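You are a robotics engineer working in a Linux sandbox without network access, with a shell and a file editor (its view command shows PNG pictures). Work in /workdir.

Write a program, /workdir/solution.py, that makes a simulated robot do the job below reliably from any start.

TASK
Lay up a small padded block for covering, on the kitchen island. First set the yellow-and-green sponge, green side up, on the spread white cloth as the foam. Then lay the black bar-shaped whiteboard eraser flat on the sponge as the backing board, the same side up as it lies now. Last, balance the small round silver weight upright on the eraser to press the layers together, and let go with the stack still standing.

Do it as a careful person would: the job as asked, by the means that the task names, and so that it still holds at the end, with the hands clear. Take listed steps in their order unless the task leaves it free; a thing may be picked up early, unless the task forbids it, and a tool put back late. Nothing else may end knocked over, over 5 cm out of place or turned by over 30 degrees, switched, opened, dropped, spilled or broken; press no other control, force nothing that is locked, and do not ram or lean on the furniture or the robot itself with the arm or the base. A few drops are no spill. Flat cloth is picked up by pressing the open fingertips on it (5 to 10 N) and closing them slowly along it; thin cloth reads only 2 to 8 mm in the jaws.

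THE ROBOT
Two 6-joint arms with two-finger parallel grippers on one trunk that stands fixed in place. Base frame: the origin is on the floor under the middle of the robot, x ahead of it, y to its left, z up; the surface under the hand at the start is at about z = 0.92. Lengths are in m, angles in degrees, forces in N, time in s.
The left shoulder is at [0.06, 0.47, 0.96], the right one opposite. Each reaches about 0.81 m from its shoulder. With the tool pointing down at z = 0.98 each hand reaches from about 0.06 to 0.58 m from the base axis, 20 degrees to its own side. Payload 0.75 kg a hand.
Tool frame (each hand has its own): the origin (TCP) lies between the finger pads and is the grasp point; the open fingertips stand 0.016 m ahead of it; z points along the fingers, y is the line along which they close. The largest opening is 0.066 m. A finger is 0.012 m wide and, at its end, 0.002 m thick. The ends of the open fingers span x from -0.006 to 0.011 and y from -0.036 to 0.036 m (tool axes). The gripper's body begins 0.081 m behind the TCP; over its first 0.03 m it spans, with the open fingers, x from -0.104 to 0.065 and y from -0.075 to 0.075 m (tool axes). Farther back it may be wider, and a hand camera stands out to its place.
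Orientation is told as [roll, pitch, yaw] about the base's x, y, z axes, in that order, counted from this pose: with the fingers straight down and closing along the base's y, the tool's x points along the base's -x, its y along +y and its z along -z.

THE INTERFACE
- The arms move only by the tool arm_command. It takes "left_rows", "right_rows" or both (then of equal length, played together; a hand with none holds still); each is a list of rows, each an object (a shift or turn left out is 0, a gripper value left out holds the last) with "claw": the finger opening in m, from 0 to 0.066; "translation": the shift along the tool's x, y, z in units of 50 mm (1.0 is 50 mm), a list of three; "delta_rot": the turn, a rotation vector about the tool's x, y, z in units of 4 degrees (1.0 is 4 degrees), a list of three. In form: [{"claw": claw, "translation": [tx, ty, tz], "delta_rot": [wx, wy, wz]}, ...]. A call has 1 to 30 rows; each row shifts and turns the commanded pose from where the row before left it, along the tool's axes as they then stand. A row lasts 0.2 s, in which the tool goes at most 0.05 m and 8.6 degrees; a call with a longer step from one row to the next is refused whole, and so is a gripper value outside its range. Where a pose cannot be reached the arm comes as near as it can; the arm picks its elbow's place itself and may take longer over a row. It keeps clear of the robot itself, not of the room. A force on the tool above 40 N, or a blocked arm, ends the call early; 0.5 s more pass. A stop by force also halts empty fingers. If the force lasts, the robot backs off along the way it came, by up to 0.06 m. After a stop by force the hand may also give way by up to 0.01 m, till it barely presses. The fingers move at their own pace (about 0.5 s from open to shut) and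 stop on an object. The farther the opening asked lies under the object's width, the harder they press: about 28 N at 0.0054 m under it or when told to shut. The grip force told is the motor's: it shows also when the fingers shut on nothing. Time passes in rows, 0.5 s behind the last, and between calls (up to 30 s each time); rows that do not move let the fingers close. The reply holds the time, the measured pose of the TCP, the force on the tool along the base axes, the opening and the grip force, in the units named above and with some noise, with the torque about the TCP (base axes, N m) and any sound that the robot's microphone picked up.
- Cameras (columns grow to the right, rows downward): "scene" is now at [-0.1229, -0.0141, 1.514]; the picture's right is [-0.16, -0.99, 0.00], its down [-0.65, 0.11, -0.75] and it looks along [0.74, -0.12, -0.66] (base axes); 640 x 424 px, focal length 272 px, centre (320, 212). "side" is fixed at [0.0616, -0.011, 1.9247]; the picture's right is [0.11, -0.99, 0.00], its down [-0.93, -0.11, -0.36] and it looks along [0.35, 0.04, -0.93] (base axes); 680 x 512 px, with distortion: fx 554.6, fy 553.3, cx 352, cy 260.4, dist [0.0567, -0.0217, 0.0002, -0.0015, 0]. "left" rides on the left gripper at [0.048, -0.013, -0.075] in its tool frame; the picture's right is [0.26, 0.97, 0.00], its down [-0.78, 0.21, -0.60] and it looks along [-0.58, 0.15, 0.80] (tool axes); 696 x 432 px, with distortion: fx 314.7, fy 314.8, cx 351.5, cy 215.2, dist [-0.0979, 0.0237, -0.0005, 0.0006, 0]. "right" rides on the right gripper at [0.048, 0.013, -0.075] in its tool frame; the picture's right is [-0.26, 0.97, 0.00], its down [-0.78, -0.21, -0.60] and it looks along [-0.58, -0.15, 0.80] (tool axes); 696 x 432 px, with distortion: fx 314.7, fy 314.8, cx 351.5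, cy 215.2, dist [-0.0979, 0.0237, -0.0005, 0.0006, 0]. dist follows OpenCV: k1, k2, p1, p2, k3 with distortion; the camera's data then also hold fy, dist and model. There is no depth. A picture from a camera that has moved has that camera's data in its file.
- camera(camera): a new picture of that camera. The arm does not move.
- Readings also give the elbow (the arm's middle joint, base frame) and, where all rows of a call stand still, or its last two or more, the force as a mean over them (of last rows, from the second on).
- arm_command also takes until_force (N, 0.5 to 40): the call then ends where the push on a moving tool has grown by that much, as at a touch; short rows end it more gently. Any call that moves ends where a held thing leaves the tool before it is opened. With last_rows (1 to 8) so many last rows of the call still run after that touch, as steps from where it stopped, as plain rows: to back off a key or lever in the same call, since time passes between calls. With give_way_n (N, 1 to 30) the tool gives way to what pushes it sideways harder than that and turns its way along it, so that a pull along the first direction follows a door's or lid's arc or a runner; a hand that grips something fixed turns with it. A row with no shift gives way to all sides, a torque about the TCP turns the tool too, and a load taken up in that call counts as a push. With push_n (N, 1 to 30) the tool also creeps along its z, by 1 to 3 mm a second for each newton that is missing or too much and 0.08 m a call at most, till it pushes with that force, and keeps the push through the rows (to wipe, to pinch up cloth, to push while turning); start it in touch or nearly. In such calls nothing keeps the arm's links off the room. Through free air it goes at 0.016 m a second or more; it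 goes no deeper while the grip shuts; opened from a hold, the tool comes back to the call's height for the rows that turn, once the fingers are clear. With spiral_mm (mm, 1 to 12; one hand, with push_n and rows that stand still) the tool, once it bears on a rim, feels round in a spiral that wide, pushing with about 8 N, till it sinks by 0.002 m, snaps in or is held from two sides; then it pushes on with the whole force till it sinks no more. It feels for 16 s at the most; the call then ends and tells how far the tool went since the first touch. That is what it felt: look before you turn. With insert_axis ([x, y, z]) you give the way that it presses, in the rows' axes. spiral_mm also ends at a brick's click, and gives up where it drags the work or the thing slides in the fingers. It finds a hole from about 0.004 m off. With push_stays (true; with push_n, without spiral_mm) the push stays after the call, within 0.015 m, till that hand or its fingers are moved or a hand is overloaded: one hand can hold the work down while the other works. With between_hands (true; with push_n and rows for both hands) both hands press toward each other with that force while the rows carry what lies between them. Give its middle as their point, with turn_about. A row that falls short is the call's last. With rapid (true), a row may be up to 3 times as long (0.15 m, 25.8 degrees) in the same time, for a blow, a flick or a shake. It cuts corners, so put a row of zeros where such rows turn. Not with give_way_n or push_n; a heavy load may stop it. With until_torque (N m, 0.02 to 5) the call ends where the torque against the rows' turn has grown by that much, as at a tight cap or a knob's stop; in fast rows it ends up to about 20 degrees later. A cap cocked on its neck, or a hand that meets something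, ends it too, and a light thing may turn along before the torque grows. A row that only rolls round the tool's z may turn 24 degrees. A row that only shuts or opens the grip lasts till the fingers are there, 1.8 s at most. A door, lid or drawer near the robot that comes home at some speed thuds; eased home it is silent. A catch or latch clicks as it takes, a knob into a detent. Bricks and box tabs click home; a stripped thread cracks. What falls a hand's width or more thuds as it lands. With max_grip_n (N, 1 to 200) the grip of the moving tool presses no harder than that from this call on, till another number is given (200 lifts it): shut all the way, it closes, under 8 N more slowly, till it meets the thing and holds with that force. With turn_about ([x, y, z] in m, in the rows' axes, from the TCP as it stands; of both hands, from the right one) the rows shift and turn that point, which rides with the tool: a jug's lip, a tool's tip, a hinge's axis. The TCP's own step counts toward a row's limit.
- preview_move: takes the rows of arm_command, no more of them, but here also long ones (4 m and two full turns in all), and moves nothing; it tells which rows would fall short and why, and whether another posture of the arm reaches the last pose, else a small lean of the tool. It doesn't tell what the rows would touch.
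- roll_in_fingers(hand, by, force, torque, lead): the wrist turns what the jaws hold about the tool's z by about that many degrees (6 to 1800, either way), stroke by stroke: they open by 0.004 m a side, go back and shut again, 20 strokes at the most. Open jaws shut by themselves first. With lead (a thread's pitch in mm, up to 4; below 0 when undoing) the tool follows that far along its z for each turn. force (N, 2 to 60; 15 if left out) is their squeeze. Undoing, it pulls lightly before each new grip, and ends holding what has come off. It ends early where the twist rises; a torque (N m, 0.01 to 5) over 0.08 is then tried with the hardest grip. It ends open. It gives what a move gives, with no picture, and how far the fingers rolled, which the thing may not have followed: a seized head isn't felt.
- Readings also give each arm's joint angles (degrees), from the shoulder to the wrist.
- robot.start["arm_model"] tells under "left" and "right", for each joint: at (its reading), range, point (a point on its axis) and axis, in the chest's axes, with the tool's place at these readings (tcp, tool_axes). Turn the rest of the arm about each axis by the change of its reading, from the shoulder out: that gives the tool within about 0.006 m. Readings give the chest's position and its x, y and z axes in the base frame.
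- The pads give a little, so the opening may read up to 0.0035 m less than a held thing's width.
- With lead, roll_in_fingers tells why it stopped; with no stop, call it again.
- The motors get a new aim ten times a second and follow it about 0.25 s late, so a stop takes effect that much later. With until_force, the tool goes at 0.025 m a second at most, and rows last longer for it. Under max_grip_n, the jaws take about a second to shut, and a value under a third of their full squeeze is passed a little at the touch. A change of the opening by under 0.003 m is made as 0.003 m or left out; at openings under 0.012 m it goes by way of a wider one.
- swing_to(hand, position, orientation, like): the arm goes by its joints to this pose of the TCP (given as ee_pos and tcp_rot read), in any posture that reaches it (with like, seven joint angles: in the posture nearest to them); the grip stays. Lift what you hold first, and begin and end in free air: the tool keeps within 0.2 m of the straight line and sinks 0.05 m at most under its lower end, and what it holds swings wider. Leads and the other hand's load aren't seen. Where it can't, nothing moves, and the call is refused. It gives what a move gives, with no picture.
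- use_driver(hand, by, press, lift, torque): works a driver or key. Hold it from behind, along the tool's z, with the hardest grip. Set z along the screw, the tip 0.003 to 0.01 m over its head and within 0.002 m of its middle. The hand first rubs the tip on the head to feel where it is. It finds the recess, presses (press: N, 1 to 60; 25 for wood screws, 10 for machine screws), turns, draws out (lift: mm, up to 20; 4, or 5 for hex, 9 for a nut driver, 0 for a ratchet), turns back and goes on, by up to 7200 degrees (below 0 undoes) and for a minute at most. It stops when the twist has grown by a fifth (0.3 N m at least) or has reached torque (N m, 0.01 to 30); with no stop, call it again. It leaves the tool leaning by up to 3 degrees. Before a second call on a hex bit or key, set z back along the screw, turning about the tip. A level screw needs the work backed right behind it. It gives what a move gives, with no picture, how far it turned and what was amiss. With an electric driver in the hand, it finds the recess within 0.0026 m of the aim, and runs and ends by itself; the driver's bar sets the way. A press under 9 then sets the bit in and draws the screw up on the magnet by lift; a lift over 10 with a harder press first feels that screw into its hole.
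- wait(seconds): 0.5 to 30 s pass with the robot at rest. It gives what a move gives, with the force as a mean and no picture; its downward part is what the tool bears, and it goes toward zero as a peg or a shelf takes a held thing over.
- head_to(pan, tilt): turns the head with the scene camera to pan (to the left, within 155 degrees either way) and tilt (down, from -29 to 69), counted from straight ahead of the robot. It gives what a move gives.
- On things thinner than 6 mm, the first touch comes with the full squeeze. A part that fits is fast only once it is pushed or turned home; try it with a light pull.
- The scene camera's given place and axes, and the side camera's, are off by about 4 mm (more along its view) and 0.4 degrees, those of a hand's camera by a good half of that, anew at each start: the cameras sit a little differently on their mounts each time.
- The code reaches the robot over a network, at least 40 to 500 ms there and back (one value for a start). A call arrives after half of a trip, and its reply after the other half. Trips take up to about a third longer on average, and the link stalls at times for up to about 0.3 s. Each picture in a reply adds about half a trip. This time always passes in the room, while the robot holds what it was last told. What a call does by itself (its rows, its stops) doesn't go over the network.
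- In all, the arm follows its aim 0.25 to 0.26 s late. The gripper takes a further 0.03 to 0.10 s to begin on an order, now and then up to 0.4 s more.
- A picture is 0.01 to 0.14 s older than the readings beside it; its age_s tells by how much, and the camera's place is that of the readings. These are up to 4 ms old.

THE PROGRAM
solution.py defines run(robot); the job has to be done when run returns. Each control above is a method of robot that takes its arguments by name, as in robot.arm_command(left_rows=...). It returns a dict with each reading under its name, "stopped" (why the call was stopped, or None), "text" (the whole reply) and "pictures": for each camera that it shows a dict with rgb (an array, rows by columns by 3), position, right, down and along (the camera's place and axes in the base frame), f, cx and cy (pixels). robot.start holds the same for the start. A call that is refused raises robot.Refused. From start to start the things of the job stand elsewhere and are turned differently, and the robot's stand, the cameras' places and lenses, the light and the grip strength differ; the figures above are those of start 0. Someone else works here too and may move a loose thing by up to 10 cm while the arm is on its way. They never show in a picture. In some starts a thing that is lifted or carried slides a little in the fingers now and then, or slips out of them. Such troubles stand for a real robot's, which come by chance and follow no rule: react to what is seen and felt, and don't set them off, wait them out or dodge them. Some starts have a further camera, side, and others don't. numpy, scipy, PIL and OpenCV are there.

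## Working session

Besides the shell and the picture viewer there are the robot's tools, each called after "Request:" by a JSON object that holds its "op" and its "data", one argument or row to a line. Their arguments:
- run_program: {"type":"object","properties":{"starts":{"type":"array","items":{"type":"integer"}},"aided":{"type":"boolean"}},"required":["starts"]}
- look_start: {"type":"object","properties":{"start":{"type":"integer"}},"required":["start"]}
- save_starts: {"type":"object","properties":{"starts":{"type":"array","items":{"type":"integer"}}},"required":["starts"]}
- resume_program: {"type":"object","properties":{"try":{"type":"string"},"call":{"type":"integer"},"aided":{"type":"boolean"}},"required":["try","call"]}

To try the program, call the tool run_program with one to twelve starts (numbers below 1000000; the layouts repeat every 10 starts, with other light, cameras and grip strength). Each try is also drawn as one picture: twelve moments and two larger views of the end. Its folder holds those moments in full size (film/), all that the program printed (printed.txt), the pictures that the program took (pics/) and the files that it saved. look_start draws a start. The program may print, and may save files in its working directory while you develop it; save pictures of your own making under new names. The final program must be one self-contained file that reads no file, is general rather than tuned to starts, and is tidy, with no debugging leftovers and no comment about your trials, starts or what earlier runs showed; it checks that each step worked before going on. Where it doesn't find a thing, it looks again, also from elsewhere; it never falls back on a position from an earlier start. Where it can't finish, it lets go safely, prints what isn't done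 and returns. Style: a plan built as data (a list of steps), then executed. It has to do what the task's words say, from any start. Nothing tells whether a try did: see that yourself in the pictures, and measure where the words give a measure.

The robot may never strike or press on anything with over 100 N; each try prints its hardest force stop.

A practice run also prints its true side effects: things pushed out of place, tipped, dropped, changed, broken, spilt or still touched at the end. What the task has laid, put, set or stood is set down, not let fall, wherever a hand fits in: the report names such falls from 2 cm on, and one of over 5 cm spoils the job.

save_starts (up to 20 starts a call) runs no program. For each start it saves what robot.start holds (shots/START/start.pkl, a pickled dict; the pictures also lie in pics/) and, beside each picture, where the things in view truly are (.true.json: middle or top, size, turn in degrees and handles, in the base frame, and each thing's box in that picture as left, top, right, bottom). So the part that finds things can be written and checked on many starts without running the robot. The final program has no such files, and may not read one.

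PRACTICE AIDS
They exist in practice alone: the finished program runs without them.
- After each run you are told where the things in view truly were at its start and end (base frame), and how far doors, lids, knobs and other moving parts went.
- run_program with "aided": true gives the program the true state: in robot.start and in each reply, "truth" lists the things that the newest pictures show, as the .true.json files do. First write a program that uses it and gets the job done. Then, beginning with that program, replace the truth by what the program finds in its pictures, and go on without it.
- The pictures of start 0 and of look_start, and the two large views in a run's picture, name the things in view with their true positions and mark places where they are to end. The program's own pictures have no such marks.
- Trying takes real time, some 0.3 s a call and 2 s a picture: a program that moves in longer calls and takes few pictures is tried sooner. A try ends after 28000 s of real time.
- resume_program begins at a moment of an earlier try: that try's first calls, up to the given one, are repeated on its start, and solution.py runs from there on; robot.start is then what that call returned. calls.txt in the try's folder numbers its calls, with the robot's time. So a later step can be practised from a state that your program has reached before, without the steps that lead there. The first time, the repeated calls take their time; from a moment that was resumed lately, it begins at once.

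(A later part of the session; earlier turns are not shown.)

Request:
{"op": "run_program", "data": {
  "starts": [145,146,147,148,149,150,151,152,153,154,155,156],
  "aided": true
}}

```text
start 145: the program ran to its end; ended at 129 s after 68 calls; force stops 0; side effects: none; picture: runs/053_start145/film.png
truly, at the start (base frame, m): sponge middle [0.486, -0.102, 0.936]; dish cloth middle [0.523, 0.118, 0.923], its own corners [[0.41, 0.207, 0.924], [0.431, 0.011, 0.923], [0.629, 0.032, 0.923], [0.607, 0.228, 0.923]], 100% lying open; whiteboard eraser middle [0.334, -0.087, 0.933], turned -107.0 degrees; napkin weight middle [0.373, 0.166, 0.933], turned -56.0 degrees; butcher block board middle [0.402, -0.445, 0.932], turned -90.0 degrees; squeezed lime wedge middle [0.442, -0.44, 0.952], turned 10.0 degrees; squeezed lime wedge middle [0.472, -0.38, 0.952], turned -40.0 degrees; squeezed lime wedge middle [0.442, -0.32, 0.952], turned -90.0 degrees
truly, at the end (base frame, m): sponge middle [0.528, 0.119, 0.941]; dish cloth middle [0.523, 0.118, 0.923], its own corners [[0.41, 0.207, 0.924], [0.431, 0.011, 0.923], [0.629, 0.032, 0.923], [0.607, 0.228, 0.923]], 100% lying open; whiteboard eraser middle [0.528, 0.118, 0.97], turned -39.0 degrees; napkin weight middle [0.529, 0.116, 0.996], turned -50.0 degrees; butcher block board middle [0.402, -0.445, 0.932], turned -90.0 degrees; squeezed lime wedge middle [0.442, -0.44, 0.952], turned 10.0 degrees; squeezed lime wedge middle [0.472, -0.38, 0.952], turned -40.0 degrees; squeezed lime wedge middle [0.442, -0.32, 0.952], turned -90.0 degrees
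truly, parts that move: island top drawer slides from 0 (shut) to 450 (open) mm: 0 at the start, 0 to 0 on the way, 0 at the end
Done: the stack stands, and the hands are clear.

start 146: the program ran to its end; ended at 178 s after 93 calls; force stops 0; side effects: none; picture: runs/053_start146/film.png
truly, at the start (base frame, m): sponge middle [0.604, -0.29, 0.936]; dish cloth middle [0.523, -0.082, 0.923], its own corners [[0.41, 0.007, 0.924], [0.431, -0.189, 0.923], [0.629, -0.168, 0.923], [0.607, 0.028, 0.923]], 100% lying open; whiteboard eraser middle [0.303, -0.203, 0.933], turned 148.0 degrees; napkin weight middle [0.621, 0.067, 0.933], turned 21.0 degrees; squeezed lime wedge middle [0.551, -0.52, 0.952], turned -90.0 degrees; squeezed lime wedge middle [0.581, -0.58, 0.952], turned -40.0 degrees; butcher block board middle [0.511, -0.645, 0.932], turned -90.0 degrees; squeezed lime wedge middle [0.551, -0.64, 0.952], turned 10.0 degrees
truly, at the end (base frame, m): sponge middle [0.527, -0.081, 0.941]; dish cloth middle [0.523, -0.082, 0.923], its own corners [[0.41, 0.007, 0.924], [0.432, -0.189, 0.923], [0.629, -0.168, 0.923], [0.608, 0.028, 0.923]], 100% lying open; whiteboard eraser middle [0.527, -0.08, 0.97], turned 56.0 degrees; napkin weight middle [0.53, -0.08, 0.996], turned 3.0 degrees; butcher block board middle [0.511, -0.645, 0.932], turned -90.0 degrees; squeezed lime wedge middle [0.551, -0.64, 0.952], turned 10.0 degrees; squeezed lime wedge middle [0.551, -0.52, 0.952], turned -90.0 degrees; squeezed lime wedge middle [0.581, -0.58, 0.952], turned -40.0 degrees
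Done: the stack stands, and the hands are clear.

start 147: the program ran to its end; ended at 153 s after 87 calls; force stops 0; side effects: none; picture: runs/053_start147/film.png
truly, at the start (base frame, m): sponge middle [0.496, -0.306, 0.936]; dish cloth middle [0.523, -0.082, 0.923], its own corners [[0.41, 0.007, 0.924], [0.431, -0.189, 0.923], [0.629, -0.168, 0.923], [0.607, 0.028, 0.923]], 100% lying open; whiteboard eraser middle [0.337, -0.159, 0.933], turned 25.0 degrees; napkin weight middle [0.47, 0.133, 0.933], turned -18.0 degrees; squeezed lime wedge middle [0.464, -0.52, 0.952], turned -90.0 degrees; squeezed lime wedge middle [0.494, -0.58, 0.952], turned -40.0 degrees; squeezed lime wedge middle [0.464, -0.64, 0.952], turned 10.0 degrees; butcher block board middle [0.424, -0.645, 0.932], turned -90.0 degrees
truly, at the end (base frame, m): sponge middle [0.527, -0.083, 0.941]; dish cloth middle [0.523, -0.083, 0.923], its own corners [[0.409, 0.005, 0.924], [0.434, -0.189, 0.923], [0.631, -0.168, 0.923], [0.605, 0.027, 0.923]], 100% lying open; whiteboard eraser middle [0.529, -0.083, 0.97], turned 23.0 degrees; napkin weight middle [0.529, -0.083, 0.996], turned -55.0 degrees; butcher block board middle [0.424, -0.645, 0.932], turned -90.0 degrees; squeezed lime wedge middle [0.464, -0.64, 0.952], turned 10.0 degrees; squeezed lime wedge middle [0.464, -0.52, 0.952], turned -90.0 degrees; squeezed lime wedge middle [0.494, -0.58, 0.952], turned -40.0 degrees
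Done: the stack stands, and the hands are clear.

start 148: the program ran to its end; ended at 158 s after 89 calls; force stops 0; side effects: none; picture: runs/053_start148/film.png
truly, at the start (base frame, m): sponge middle [0.659, -0.318, 0.936]; dish cloth middle [0.523, -0.082, 0.923], its own corners [[0.41, 0.007, 0.924], [0.431, -0.189, 0.923], [0.629, -0.168, 0.923], [0.607, 0.028, 0.923]], 100% lying open; whiteboard eraser middle [0.36, -0.333, 0.933], turned 86.0 degrees; napkin weight middle [0.538, 0.102, 0.933], turned -80.0 degrees
truly, at the end (base frame, m): sponge middle [0.53, -0.08, 0.941]; dish cloth middle [0.523, -0.081, 0.923], its own corners [[0.411, 0.008, 0.924], [0.432, -0.187, 0.923], [0.629, -0.167, 0.923], [0.608, 0.029, 0.923]], 100% lying open; whiteboard eraser middle [0.533, -0.084, 0.97], turned 22.0 degrees; napkin weight middle [0.536, -0.084, 0.996], turned -84.0 degrees; butcher block board middle [0.626, -0.645, 0.932], turned -90.0 degrees; squeezed lime wedge middle [0.666, -0.64, 0.952], turned 10.0 degrees
Looking again: the weight has slipped out of the fingers
Done: the stack stands, and the hands are clear.

start 149: the program ran to its end; ended at 137 s after 68 calls; force stops 0; side effects: none; picture: runs/053_start149/film.png
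truly, at the start (base frame, m): sponge middle [0.46, -0.014, 0.936]; dish cloth middle [0.573, 0.168, 0.923], its own corners [[0.46, 0.257, 0.924], [0.482, 0.061, 0.923], [0.679, 0.082, 0.923], [0.657, 0.278, 0.923]], 100% lying open; whiteboard eraser middle [0.333, -0.071, 0.933], turned 121.0 degrees; napkin weight middle [0.392, 0.202, 0.933], turned -61.0 degrees; squeezed lime wedge middle [0.481, -0.27, 0.952], turned -90.0 degrees; squeezed lime wedge middle [0.511, -0.33, 0.952], turned -40.0 degrees; butcher block board middle [0.441, -0.395, 0.932], turned -90.0 degrees; squeezed lime wedge middle [0.481, -0.39, 0.952], turned 10.0 degrees
truly, at the end (base frame, m): sponge middle [0.579, 0.168, 0.941]; dish cloth middle [0.573, 0.168, 0.923], its own corners [[0.46, 0.257, 0.924], [0.483, 0.061, 0.923], [0.68, 0.082, 0.923], [0.657, 0.278, 0.923]], 100% lying open; whiteboard eraser middle [0.581, 0.166, 0.97], turned 148.0 degrees; napkin weight middle [0.583, 0.166, 0.996], turned -49.0 degrees; butcher block board middle [0.441, -0.395, 0.932], turned -90.0 degrees; squeezed lime wedge middle [0.481, -0.39, 0.952], turned 10.0 degrees; squeezed lime wedge middle [0.511, -0.33, 0.952], turned -40.0 degrees; squeezed lime wedge middle [0.481, -0.27, 0.952], turned -90.0 degrees
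Done: the stack stands, and the hands are clear.

start 150: the program ran to its end; ended at 149 s after 87 calls; force stops 0; side effects: none; picture: runs/053_start150/film.png
truly, at the start (base frame, m): sponge middle [0.491, -0.319, 0.936]; dish cloth middle [0.523, -0.132, 0.923], its own corners [[0.41, -0.043, 0.924], [0.431, -0.239, 0.923], [0.629, -0.218, 0.923], [0.607, -0.022, 0.923]], 100% lying open; whiteboard eraser middle [0.37, -0.307, 0.933], turned -72.0 degrees; napkin weight middle [0.588, 0.063, 0.933], turned -139.0 degrees; squeezed lime wedge middle [0.537, -0.57, 0.952], turned -90.0 degrees
truly, at the end (base frame, m): sponge middle [0.529, -0.133, 0.941]; dish cloth middle [0.525, -0.13, 0.923], its own corners [[0.413, -0.041, 0.924], [0.435, -0.236, 0.923], [0.632, -0.215, 0.923], [0.608, -0.02, 0.923]], 100% lying open; whiteboard eraser middle [0.531, -0.135, 0.97], turned 18.0 degrees; napkin weight middle [0.532, -0.134, 0.996], turned 178.0 degrees; butcher block board middle [0.497, -0.695, 0.932], turned -90.0 degrees; squeezed lime wedge middle [0.537, -0.57, 0.952], turned -90.0 degrees; squeezed lime wedge middle [0.537, -0.69, 0.952], turned 10.0 degrees; squeezed lime wedge middle [0.567, -0.63, 0.952], turned -40.0 degrees
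Done: the stack stands, and the hands are clear.

start 151: the program ran to its end; ended at 159 s after 89 calls; force stops 0; side effects: none; picture: runs/053_start151/film.png
truly, at the start (base frame, m): sponge middle [0.493, -0.069, 0.936]; dish cloth middle [0.573, 0.168, 0.923], its own corners [[0.46, 0.257, 0.924], [0.481, 0.061, 0.923], [0.679, 0.082, 0.923], [0.657, 0.278, 0.923]], 100% lying open; whiteboard eraser middle [0.366, 0.072, 0.933], turned -163.0 degrees; napkin weight middle [0.412, 0.244, 0.933], turned 11.0 degrees; butcher block board middle [0.437, -0.395, 0.932], turned -90.0 degrees; squeezed lime wedge middle [0.477, -0.39, 0.952], turned 10.0 degrees; squeezed lime wedge middle [0.507, -0.33, 0.952], turned -40.0 degrees; squeezed lime wedge middle [0.477, -0.27, 0.952], turned -90.0 degrees
truly, at the end (base frame, m): sponge middle [0.577, 0.167, 0.941]; dish cloth middle [0.572, 0.168, 0.923], its own corners [[0.459, 0.256, 0.924], [0.482, 0.061, 0.923], [0.679, 0.082, 0.923], [0.657, 0.278, 0.923]], 100% lying open; whiteboard eraser middle [0.58, 0.168, 0.97], turned 167.0 degrees; napkin weight middle [0.581, 0.167, 0.996], turned 14.0 degrees; butcher block board middle [0.437, -0.395, 0.932], turned -90.0 degrees; squeezed lime wedge middle [0.477, -0.39, 0.952], turned 10.0 degrees; squeezed lime wedge middle [0.507, -0.33, 0.952], turned -40.0 degrees; squeezed lime wedge middle [0.477, -0.27, 0.952], turned -90.0 degrees
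truly, parts that move: island top drawer slides from 0 (shut) to 450 (open) mm: 0 at the start, 0 to 0 on the way, 0 at the end
Done: the stack stands, and the hands are clear.

start 152: the program ran to its end; ended at 378 s after 168 calls; force stops 5, the hardest at 40 N; side effects: none; picture: runs/053_start152/film.png
truly, at the start (base frame, m): sponge middle [0.692, -0.238, 0.936]; dish cloth middle [0.523, -0.082, 0.923], its own corners [[0.41, 0.007, 0.924], [0.431, -0.189, 0.923], [0.629, -0.168, 0.923], [0.607, 0.028, 0.923]], 100% lying open; whiteboard eraser middle [0.41, -0.315, 0.933], turned -113.0 degrees; napkin weight middle [0.685, 0.109, 0.933], turned -160.0 degrees; squeezed lime wedge middle [0.647, -0.52, 0.952], turned -90.0 degrees
truly, at the end (base frame, m): sponge middle [0.531, -0.084, 0.941]; dish cloth middle [0.523, -0.082, 0.923], its own corners [[0.41, 0.007, 0.924], [0.431, -0.189, 0.923], [0.629, -0.168, 0.923], [0.607, 0.028, 0.923]], 100% lying open; whiteboard eraser middle [0.533, -0.083, 0.97], turned -125.0 degrees; napkin weight middle [0.785, 0.105, 0.933], turned -150.0 degrees; butcher block board middle [0.607, -0.645, 0.932], turned -90.0 degrees; squeezed lime wedge middle [0.647, -0.64, 0.952], turned 10.0 degrees; squeezed lime wedge middle [0.647, -0.52, 0.952], turned -90.0 degrees; squeezed lime wedge middle [0.677, -0.58, 0.952], turned -40.0 degrees
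Looking again: the weight is not where it was
Looking again: the left arm was stopped: stopped in row 6 (left hand): the force on the tool passed its limit at 40 N (the readings are from after the stop); the commanded pose is now the measured one
Looking again: the left arm was stopped: stopped in row 7 (left hand): the held thing left the tool; the commanded pose is now the measured one
Looking again: the left arm was stopped: stopped in row 2 (left hand): the held thing left the tool; the commanded pose is now the measured one
Looking again: the fingers did not close on the weight
Looking again: the left arm was stopped: stopped in row 7 (left hand): the force on the tool passed its limit at 40 N (the readings are from after the stop); the commanded pose is now the measured one
Looking again: the left arm was stopped: stopped in row 5 (left hand): the force on the tool passed its limit at 40 N (the readings are from after the stop); the commanded pose is now the measured one
Looking again: the left arm was stopped: stopped in row 4 (left hand): the force on the tool passed its limit at 40 N (the readings are from after the stop); the commanded pose is now the measured one
Looking again: the left arm was stopped: stopped in row 5 (left hand): the force on the tool passed its limit at 40 N (the readings are from after the stop); the commanded pose is now the measured one
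Looking again: neither arm can bring the weight to its place
Looking again: the weight is not where it was
Looking again: the weight does not show clearly from the hand
Looking again: neither arm can bring the weight to its place
Looking again: the weight does not show clearly from the hand
Looking again: the weight is nowhere to be seen
Looking again: neither arm can bring the weight to its place
Looking again: the weight is not where it was
Looking again: the weight does not show clearly from the hand
Not done: balance the weight upright on the eraser

start 153: the program ran to its end; ended at 162 s after 88 calls; force stops 0; side effects: none; picture: runs/053_start153/film.png
truly, at the start (base frame, m): sponge middle [0.629, -0.312, 0.936]; dish cloth middle [0.523, -0.082, 0.923], its own corners [[0.41, 0.007, 0.924], [0.431, -0.189, 0.923], [0.629, -0.168, 0.923], [0.607, 0.028, 0.923]], 100% lying open; whiteboard eraser middle [0.503, -0.324, 0.933], turned -147.0 degrees; napkin weight middle [0.526, 0.094, 0.933], turned -55.0 degrees
truly, at the end (base frame, m): sponge middle [0.526, -0.082, 0.941]; dish cloth middle [0.523, -0.082, 0.923], its own corners [[0.41, 0.007, 0.924], [0.432, -0.189, 0.923], [0.629, -0.168, 0.923], [0.607, 0.028, 0.923]], 100% lying open; whiteboard eraser middle [0.531, -0.081, 0.97], turned -155.0 degrees; napkin weight middle [0.536, -0.079, 0.996], turned -92.0 degrees; butcher block board middle [0.633, -0.645, 0.932], turned -90.0 degrees; squeezed lime wedge middle [0.673, -0.64, 0.952], turned 10.0 degrees
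Done: the stack stands, and the hands are clear.

start 154: the program ran to its end; ended at 178 s after 96 calls; force stops 0; side effects: none; picture: runs/053_start154/film.png
truly, at the start (base frame, m): sponge middle [0.645, -0.267, 0.936]; dish cloth middle [0.523, -0.082, 0.923], its own corners [[0.41, 0.007, 0.924], [0.431, -0.189, 0.923], [0.629, -0.168, 0.923], [0.607, 0.028, 0.923]], 100% lying open; whiteboard eraser middle [0.514, -0.249, 0.933], turned 118.0 degrees; napkin weight middle [0.669, 0.148, 0.933], turned 73.0 degrees; butcher block board middle [0.593, -0.645, 0.932], turned -90.0 degrees
truly, at the end (base frame, m): sponge middle [0.525, -0.085, 0.941]; dish cloth middle [0.52, -0.083, 0.923], its own corners [[0.407, 0.005, 0.924], [0.43, -0.191, 0.923], [0.627, -0.169, 0.923], [0.604, 0.027, 0.923]], 100% lying open; whiteboard eraser middle [0.527, -0.085, 0.97], turned 51.0 degrees; napkin weight middle [0.527, -0.084, 0.996], turned 19.0 degrees; butcher block board middle [0.593, -0.645, 0.932], turned -90.0 degrees; squeezed lime wedge middle [0.633, -0.64, 0.952], turned 10.0 degrees; squeezed lime wedge middle [0.633, -0.52, 0.952], turned -90.0 degrees; squeezed lime wedge middle [0.663, -0.58, 0.952], turned -40.0 degrees
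Done: the stack stands, and the hands are clear.

start 155: the program ran to its end; ended at 164 s after 86 calls; force stops 0; side effects: none; picture: runs/053_start155/film.png
truly, at the start (base frame, m): sponge middle [0.486, -0.102, 0.936]; dish cloth middle [0.523, 0.118, 0.923], its own corners [[0.41, 0.207, 0.924], [0.431, 0.011, 0.923], [0.629, 0.032, 0.923], [0.607, 0.228, 0.923]], 100% lying open; whiteboard eraser middle [0.334, -0.087, 0.933], turned -107.0 degrees; napkin weight middle [0.373, 0.166, 0.933], turned -56.0 degrees; butcher block board middle [0.402, -0.445, 0.932], turned -90.0 degrees; squeezed lime wedge middle [0.442, -0.44, 0.952], turned 10.0 degrees; squeezed lime wedge middle [0.472, -0.38, 0.952], turned -40.0 degrees; squeezed lime wedge middle [0.442, -0.32, 0.952], turned -90.0 degrees
truly, at the end (base frame, m): sponge middle [0.528, 0.118, 0.941]; dish cloth middle [0.523, 0.118, 0.923], its own corners [[0.41, 0.207, 0.924], [0.432, 0.011, 0.923], [0.629, 0.032, 0.923], [0.607, 0.228, 0.923]], 100% lying open; whiteboard eraser middle [0.53, 0.116, 0.97], turned -38.0 degrees; napkin weight middle [0.531, 0.116, 0.996], turned -50.0 degrees; butcher block board middle [0.402, -0.445, 0.932], turned -90.0 degrees; squeezed lime wedge middle [0.442, -0.44, 0.952], turned 10.0 degrees; squeezed lime wedge middle [0.472, -0.38, 0.952], turned -40.0 degrees; squeezed lime wedge middle [0.442, -0.32, 0.952], turned -90.0 degrees
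truly, parts that move: island top drawer slides from 0 (shut) to 450 (open) mm: 0 at the start, 0 to 0 on the way, 0 at the end
Done: the stack stands, and the hands are clear.

start 156: the program ran to its end; ended at 804 s after 416 calls; force stops 0; side effects: board eraser tipped; picture: runs/053_start156/film.png
truly, at the start (base frame, m): sponge middle [0.604, -0.29, 0.936]; dish cloth middle [0.523, -0.082, 0.923], its own corners [[0.41, 0.007, 0.924], [0.431, -0.189, 0.923], [0.629, -0.168, 0.923], [0.607, 0.028, 0.923]], 100% lying open; whiteboard eraser middle [0.303, -0.203, 0.933], turned 148.0 degrees; napkin weight middle [0.621, 0.067, 0.933], turned 21.0 degrees; butcher block board middle [0.511, -0.645, 0.932], turned -90.0 degrees; squeezed lime wedge middle [0.551, -0.64, 0.952], turned 10.0 degrees; squeezed lime wedge middle [0.551, -0.52, 0.952], turned -90.0 degrees; squeezed lime wedge middle [0.581, -0.58, 0.952], turned -40.0 degrees
truly, at the end (base frame, m): sponge middle [0.564, -0.103, 0.942]; dish cloth middle [0.557, -0.101, 0.924], its own corners [[0.476, -0.021, 0.923], [0.438, -0.168, 0.924], [0.63, -0.214, 0.922], [0.667, -0.021, 0.923]], 97% lying open; whiteboard eraser middle [0.649, -0.199, 0.936], turned 47.0 degrees; napkin weight middle [0.498, -0.004, 0.936], turned -8.0 degrees; butcher block board middle [0.511, -0.645, 0.932], turned -90.0 degrees; squeezed lime wedge middle [0.551, -0.64, 0.952], turned 10.0 degrees; squeezed lime wedge middle [0.551, -0.52, 0.952], turned -90.0 degrees; squeezed lime wedge middle [0.581, -0.58, 0.952], turned -40.0 degrees
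Looking again: the sponge is not where it was
Looking again: the weight has slipped out of the fingers
Looking again: the fingers did not close on the weight
Looking again: the fingers did not close on the weight
Looking again: the fingers did not close on the weight
Looking again: the fingers did not close on the weight
Looking again: the fingers did not close on the weight
Looking again: the fingers did not close on the weight
Looking again: the eraser is not where it was
Looking again: the eraser is nowhere to be seen
Looking again: the eraser is nowhere to be seen
Looking again: the eraser is nowhere to be seen
Looking again: the eraser is nowhere to be seen
Looking again: the eraser is nowhere to be seen
Looking again: the eraser is nowhere to be seen
Looking again: the eraser is nowhere to be seen
Not done: lay the eraser flat on the sponge; balance the weight upright on the eraser
```

```bash
cd /workdir; awk '/LEG weight/{f=1} f' runs/053_start152/dev.txt | grep -v 'cloth\|sponge\|eraser' | cut -c1-125 | head -95
```

```text
LEG weight shift left cost 4.97 yaw/roll/tilt [  1.2   0.  -45. ] -> [ -8.7   0.  -45. ] to [360.  60. 920.]
#21 left reg (199, 212) err [-3.3 -0.4 -4.9] [-1.5  2.4 -0.3] bend 48 gap 0.0659
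   confirm weight (0.0, 0.0, 1.0) None dt None 
   search weight (0.36, 0.93, 1.0) None dt None 0.77
   search weight (0.0, 0.23, 1.0) None dt None 0.43
   search weight (0.08, 0.54, 1.0) None dt None 0.43
   search weight (0.25, 0.87, 1.0) None dt None 0.43
   lingers 0.0 1.0
PRINT Looking again: the weight is not where it was
#22 head 0
   search weight (0.88, 0.4) [753. 124. 920.] 0 dt [-19.  -5.] 0.98
LEG? None
LEG weight shift left cost 6.73 yaw/roll/tilt [ -4.6   0.  -65. ] -> [-21.6   0.  -65. ] to [690. 120. 920.]
#23 left reg (196, 207) err [-3.4 -1.1 -5.6] [-1.2  2.2 -0.2] bend 44 gap 0.0659
   confirm weight (0.68, 0.77, 0.96) [762.6 124.8 919.8] -30 dt [-9.4 -4.2] 
#24 left reg (180, 212) err [-3.3 -1.  -5.1] [-1.2  2.2 -0.3] bend 34 gap 0.0659
   confirm weight (0.68, 0.77, 0.96) None dt None 
   search weight (0.68, 0.77, 0.96) None dt None 0.63
   lingers 0.72 1.0
   miss [-1.5  0.1  2. ] 0.3
#25 left reg (155, 210) err [-4.1 -0.4 -4.6] [-1.1  2.3 -0.5] bend 19 gap 0.0659
   confirm weight (0.68, 0.77, 0.96) None dt None 
   search weight (0.68, 0.77, 0.96) None dt None 0.46
   lingers 0.54 1.0
   miss [1.6 1.  1. ] 0.6
gap 0.0343 drag
STOPPED stopped in row 6 (left hand): the force on the tool passed its limit at 40 N (the readings are from after the stop); 
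PRINT Looking again: the left arm was stopped: stopped in row 6 (left hand): the force on the tool passed its limit at 40 N (
#26 head 0
   confirm weight (0.79, 0.45) [762.6 124.8 920. ] -30 dt [-1.4 -3.2] 
LEG? None
LEG weight shift left cost 8.90 yaw/roll/tilt [ -5.1   0.  -65. ] -> [-21.6   0.  -65. ] to [690. 120. 920.]
#27 left reg (181, 193) err [-3.8 -1.3 -5.4] [-1.2  2.2 -0.2] bend 40 gap 0.0659
   confirm weight (0.83, 0.8, 0.3) [753.7 123.2 920. ] -30 dt [-10.3  -4.8] 
#28 left reg (174, 202) err [-3.  -0.7 -5.2] [-1.2  2.2 -0.3] bend 37 gap 0.0659
   confirm weight (0.83, 0.8, 0.3) None dt None 
   search weight (0.83, 0.8, 0.3) None dt None 0.63
   lingers 0.71 1.0
   miss [ 1.5  2.5 -0.2] 0.3
#29 left reg (141, 208) err [-3.3  0.1 -4.6] [-1.2  2.3 -0.3] bend 27 gap 0.0659
   confirm weight (0.83, 0.8, 0.3) None dt None 
   search weight (0.83, 0.8, 0.3) None dt None 0.48
   lingers 0.55 1.0
   miss [-0.2  0.4  0.6] 0.5
gap 0.03 drag
STOPPED stopped in row 7 (left hand): the held thing left the tool; the commanded pose is now the measured one
PRINT Looking again: the left arm was stopped: stopped in row 7 (left hand): the held thing left the tool; the commanded pose
#30 head 0
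   confirm weight (0.87, 0.6) [753.7 123.2 920. ] -30 dt [-8.3  2.2] 
LEG? None
LEG weight shift left cost 6.85 yaw/roll/tilt [ -4.6   0.  -65. ] -> [-21.6   0.  -65. ] to [690. 120. 920.]
#31 left reg (192, 208) err [-3.  -0.7 -5.3] [-1.2  2.2 -0.3] bend 45 gap 0.0659
   confirm weight (0.71, 0.79, 0.87) [751.9 116.6 919.8] -30 dt [-10.1  -4.4] 
#32 left reg (194, 212) err [-2.8 -0.2 -5.4] [-1.2  2.2 -0.3] bend 36 gap 0.0659
   confirm weight (0.71, 0.79, 0.87) None dt None 
   search weight (0.71, 0.79, 0.87) None dt None 0.66
   lingers 0.73 1.0
   miss [ 2.5 -0.   1.3] 0.4
#33 left reg (142, 205) err [-3.6  0.2 -4.6] [-1.2  2.3 -0.2] bend 27 gap 0.0659
   confirm weight (0.71, 0.79, 0.87) None dt None 
   lingers 0.51 1.0
   miss [-1.3 -0.6  1.3] 0.6
gap 0.0257 drag
STOPPED stopped in row 2 (left hand): the held thing left the tool; the commanded pose is now the measured one
PRINT Looking again: the left arm was stopped: stopped in row 2 (left hand): the held thing left the tool; the commanded pose
#34 head 0
   confirm weight (0.67, 0.55) [751.9 116.6 920. ] -30 dt [-22.1   3.6] 
LEG? None
LEG weight shift left cost 7.02 yaw/roll/tilt [ -3.9   0.  -65. ] -> [-21.6   0.  -65. ] to [690. 120. 920.]
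#35 left reg (201, 220) err [-2.9 -0.8 -5.6] [-1.2  2.2 -0.2] bend 44 gap 0.0659
   confirm weight (0.67, 0.8, 1.0) [762.8 108.8 919.8] -30 dt [-11.2  -4.2] 
#36 left reg (185, 216) err [-3.5 -0.3 -5.6] [-1.1  2.3 -0.2] bend 27 gap 0.0659
   confirm weight (0.67, 0.8, 1.0) None dt None 
   search weight (0.67, 0.8, 1.0) None dt None 0.62
   lingers 0.73 1.0
   miss [0.6 0.3 1.9] 0.2
#37 left reg (143, 216) err [-5.9 -0.5 -4.9] [-1.1  2.3 -0.4] bend 11 gap 0.0659
   confirm weight (0.67, 0.8, 1.0) None dt None 
   search weight (0.67, 0.8, 1.0) None dt None 0.47
   lingers 0.51 1.0
   miss [-2.2  0.1  0.4] 0.6
gap 0.0 drag
PRINT Looking again: the fingers did not close on the weight
STOPPED stopped in row 7 (left hand): the force on the tool passed its limit at 40 N (the readings are from after the stop); 
PRINT Looking again: the left arm was stopped: stopped in row 7 (left hand): the force on the tool passed its limit at 40 N (
STOPPED stopped in row 5 (left hand): the force on the tool passed its limit at 40 N (the readings are from after the stop); 
PRINT Looking again: the left arm was stopped: stopped in row 5 (left hand): the force on the tool passed its limit at 40 N (
STOPPED stopped in row 4 (left hand): the force on the tool passed its limit at 40 N (the readings are from after the stop); 
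PRINT Looking again: the left arm was stopped: stopped in row 4 (left hand): the force on the tool passed its limit at 40 N (
STOPPED stopped in row 5 (left hand): the force on the tool passed its limit at 40 N (the readings are from after the stop); 
PRINT Looking again: the left arm was stopped: stopped in row 5 (left hand): the force on the tool passed its limit at 40 N (
#38 head 0
   confirm weight (0.55, 0.5) [762.8 108.8 920. ] -30 dt [-22.2   3.8] 
PRINT Looking again: neither arm can bring the weight to its place
#39 head 0
```

```bash
cd /workdir; ls; ls dev; wc -l dev/p[0-9]_*.py; ls runs | tail -20
```

```text
dev
dump.py
pics
runs
shots
solution.py
start0
all.py
base.py
build.sh
cand_v2.py
cmp.py
collect.py
core.py
devtail.py
drop_hook.py
ed.py
exp1.py
exp2.py
exp3.py
exp4head.py
exp5.py
exp6.py
exp7.py
exp_carry.py
exp_drop.py
exp_grip.py
exp_lift.py
exp_map.py
exp_sponge.py
exphead.py
gm.py
good_v1.py
good_v2.py
hang.py
mont.py
off_hook.py
old
p0_head.py
p1_vision.py
p2_things.py
p3_arm.py
p4_plan.py
p5_scene.py
p6_job.py
rel.py
sg.py
sh.py
show.py
sl.py
sum.sh
t1.py
t10.py
t11.py
t2.py
t3.py
t4.py
t5.py
t6.py
t7.py
t8.py
t9.py
tc.py
tc2.py
tcov.py
tcs.py
tel.py
tip3.py
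tip4.py
tip5.py
tipped.pkl
tipped.py
tipped2.py
tp.py
ts.py
tsp.py
tw.py
tw2.py
tw3.py
tw4.py
tw5.py
vis.py
wdata.pkl
wg.py
z1.py
z2.py
z3.py
   95 dev/p0_head.py
  251 dev/p1_vision.py
  270 dev/p2_things.py
  218 dev/p3_arm.py
  121 dev/p4_plan.py
  176 dev/p5_scene.py
  316 dev/p6_job.py
 1447 total
052_start127
052_start138
052_start139
052_start140
052_start141
052_start142
052_start143
052_start144
053_start145
053_start146
053_start147
053_start148
053_start149
053_start150
053_start151
053_start152
053_start153
053_start154
053_start155
053_start156
```

```bash
cd /workdir; cat dev/sum.sh; dev/sum.sh 053_start156 200
```

```text
#!/bin/bash
# one summary per run: legs, setbacks, grips
for r in /workdir/runs/$1*; do echo "== $(basename $r)"; grep -E 'LEG|PRINT|HOOK|^gap|Traceback' $r/dev.txt | sed -E 's/yaw\/roll\/tilt//; s/ +/ /g; s/offset.*after//' | cut -c1-${2:-100}; done
== 053_start156
LEG sponge stack right cost 0.40 [-18.9 0. -20. ] -> [-34.7 0. -20. ] to [535.5 -80.6 925. ]
gap 0.0314 4.7  [-1.3 -3.6 -1.2]
LEG eraser stack right cost 1.19 [115.9 0. -30. ] -> [ 21.2 0. -30. ] to [537. -80.5 956.6]
gap 0.0294 22.7  [-0.5 0.4 -1.7]
PRINT Looking again: the sponge is not where it was
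LEG eraser stack right cost 0.56 [118.1 -0.7 -29.9] -> [ 12.1 -0. -30.6] to [ 574. -119. 956.3]
LEG weight shift left cost 4.29 [ 7. 0. -45.] -> [ 8.6 0. -45. ] to [450. 60. 920.]
gap 0.0386 26.5  [-0.1 0.9 -0.3]
LEG weight stack right cost 1.01 [ -5.1 0. -35. ] -> [ 11.8 0. -35. ] to [ 580.5 -113.4 982.3]
gap 0.0386 25.4  [ 2. -2.8 -0.8]
PRINT Looking again: the weight has slipped out of the fingers
LEG weight stack right cost 2.54 [ 17.1 0. -35. ] -> [ 11.8 0. -35. ] to [ 580.5 -113.4 982.3]
gap 0.035 26.0  [-2.5 -2. 2.2]
PRINT Looking again: the fingers did not close on the weight
LEG weight stack right cost 2.90 [ -1.2 0. -45. ] -> [ 2.3 0. -45. ] to [585.5 -99.5 982.3]
gap 0.0342 25.4  [ 1.2 -2.7 2.1]
PRINT Looking again: the fingers did not close on the weight
LEG weight stack right cost 4.00 [-19.2 0. -40. ] -> [ 2.3 0. -40. ] to [585.5 -99.5 982.3]
gap 0.0358 24.4  [ 4.4 -3.9 2.4]
PRINT Looking again: the fingers did not close on the weight
LEG weight stack right cost 4.10 [-36.9 0. -40. ] -> [ 2.3 0. -40. ] to [585.5 -99.5 982.3]
gap 0.0409 23.5  [ 3. -3. 1.5]
PRINT Looking again: the fingers did not close on the weight
LEG weight stack right cost 4.29 [-19.5 0. -40. ] -> [ 2.3 0. -40. ] to [585.5 -99.5 982.3]
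gap 0.0409 24.3  [ 3.2 -2.6 2. ]
PRINT Looking again: the fingers did not close on the weight
LEG weight stack right cost 3.69 [-19.9 0. -40. ] -> [ 2.3 0. -40. ] to [585.5 -99.5 982.3]
gap 0.04 25.3  [ 0.9 -2.1 2.8]
PRINT Looking again: the fingers did not close on the weight
LEG weight stack right cost 3.24 [ -1.6 0. -35. ] -> [ 2.2 0. -35. ] to [585.5 -99.5 982.3]
gap 0.0381 25.6  [ 1.6 -5.4 2. ]
PRINT Looking again: the eraser is not where it was
LEG weight shift right cost 2.99 [ -2.4 -0.6 -36.1] -> [ -7.6 -0. -35. ] to [510. 0. 920.]
PRINT Looking again: the eraser is nowhere to be seen
PRINT Looking again: the eraser is nowhere to be seen
PRINT Looking again: the eraser is nowhere to be seen
PRINT Looking again: the eraser is nowhere to be seen
PRINT Looking again: the eraser is nowhere to be seen
PRINT Looking again: the eraser is nowhere to be seen
PRINT Looking again: the eraser is nowhere to be seen
PRINT Not done: lay the eraser flat on the sponge; balance the weight upright on the eraser
```

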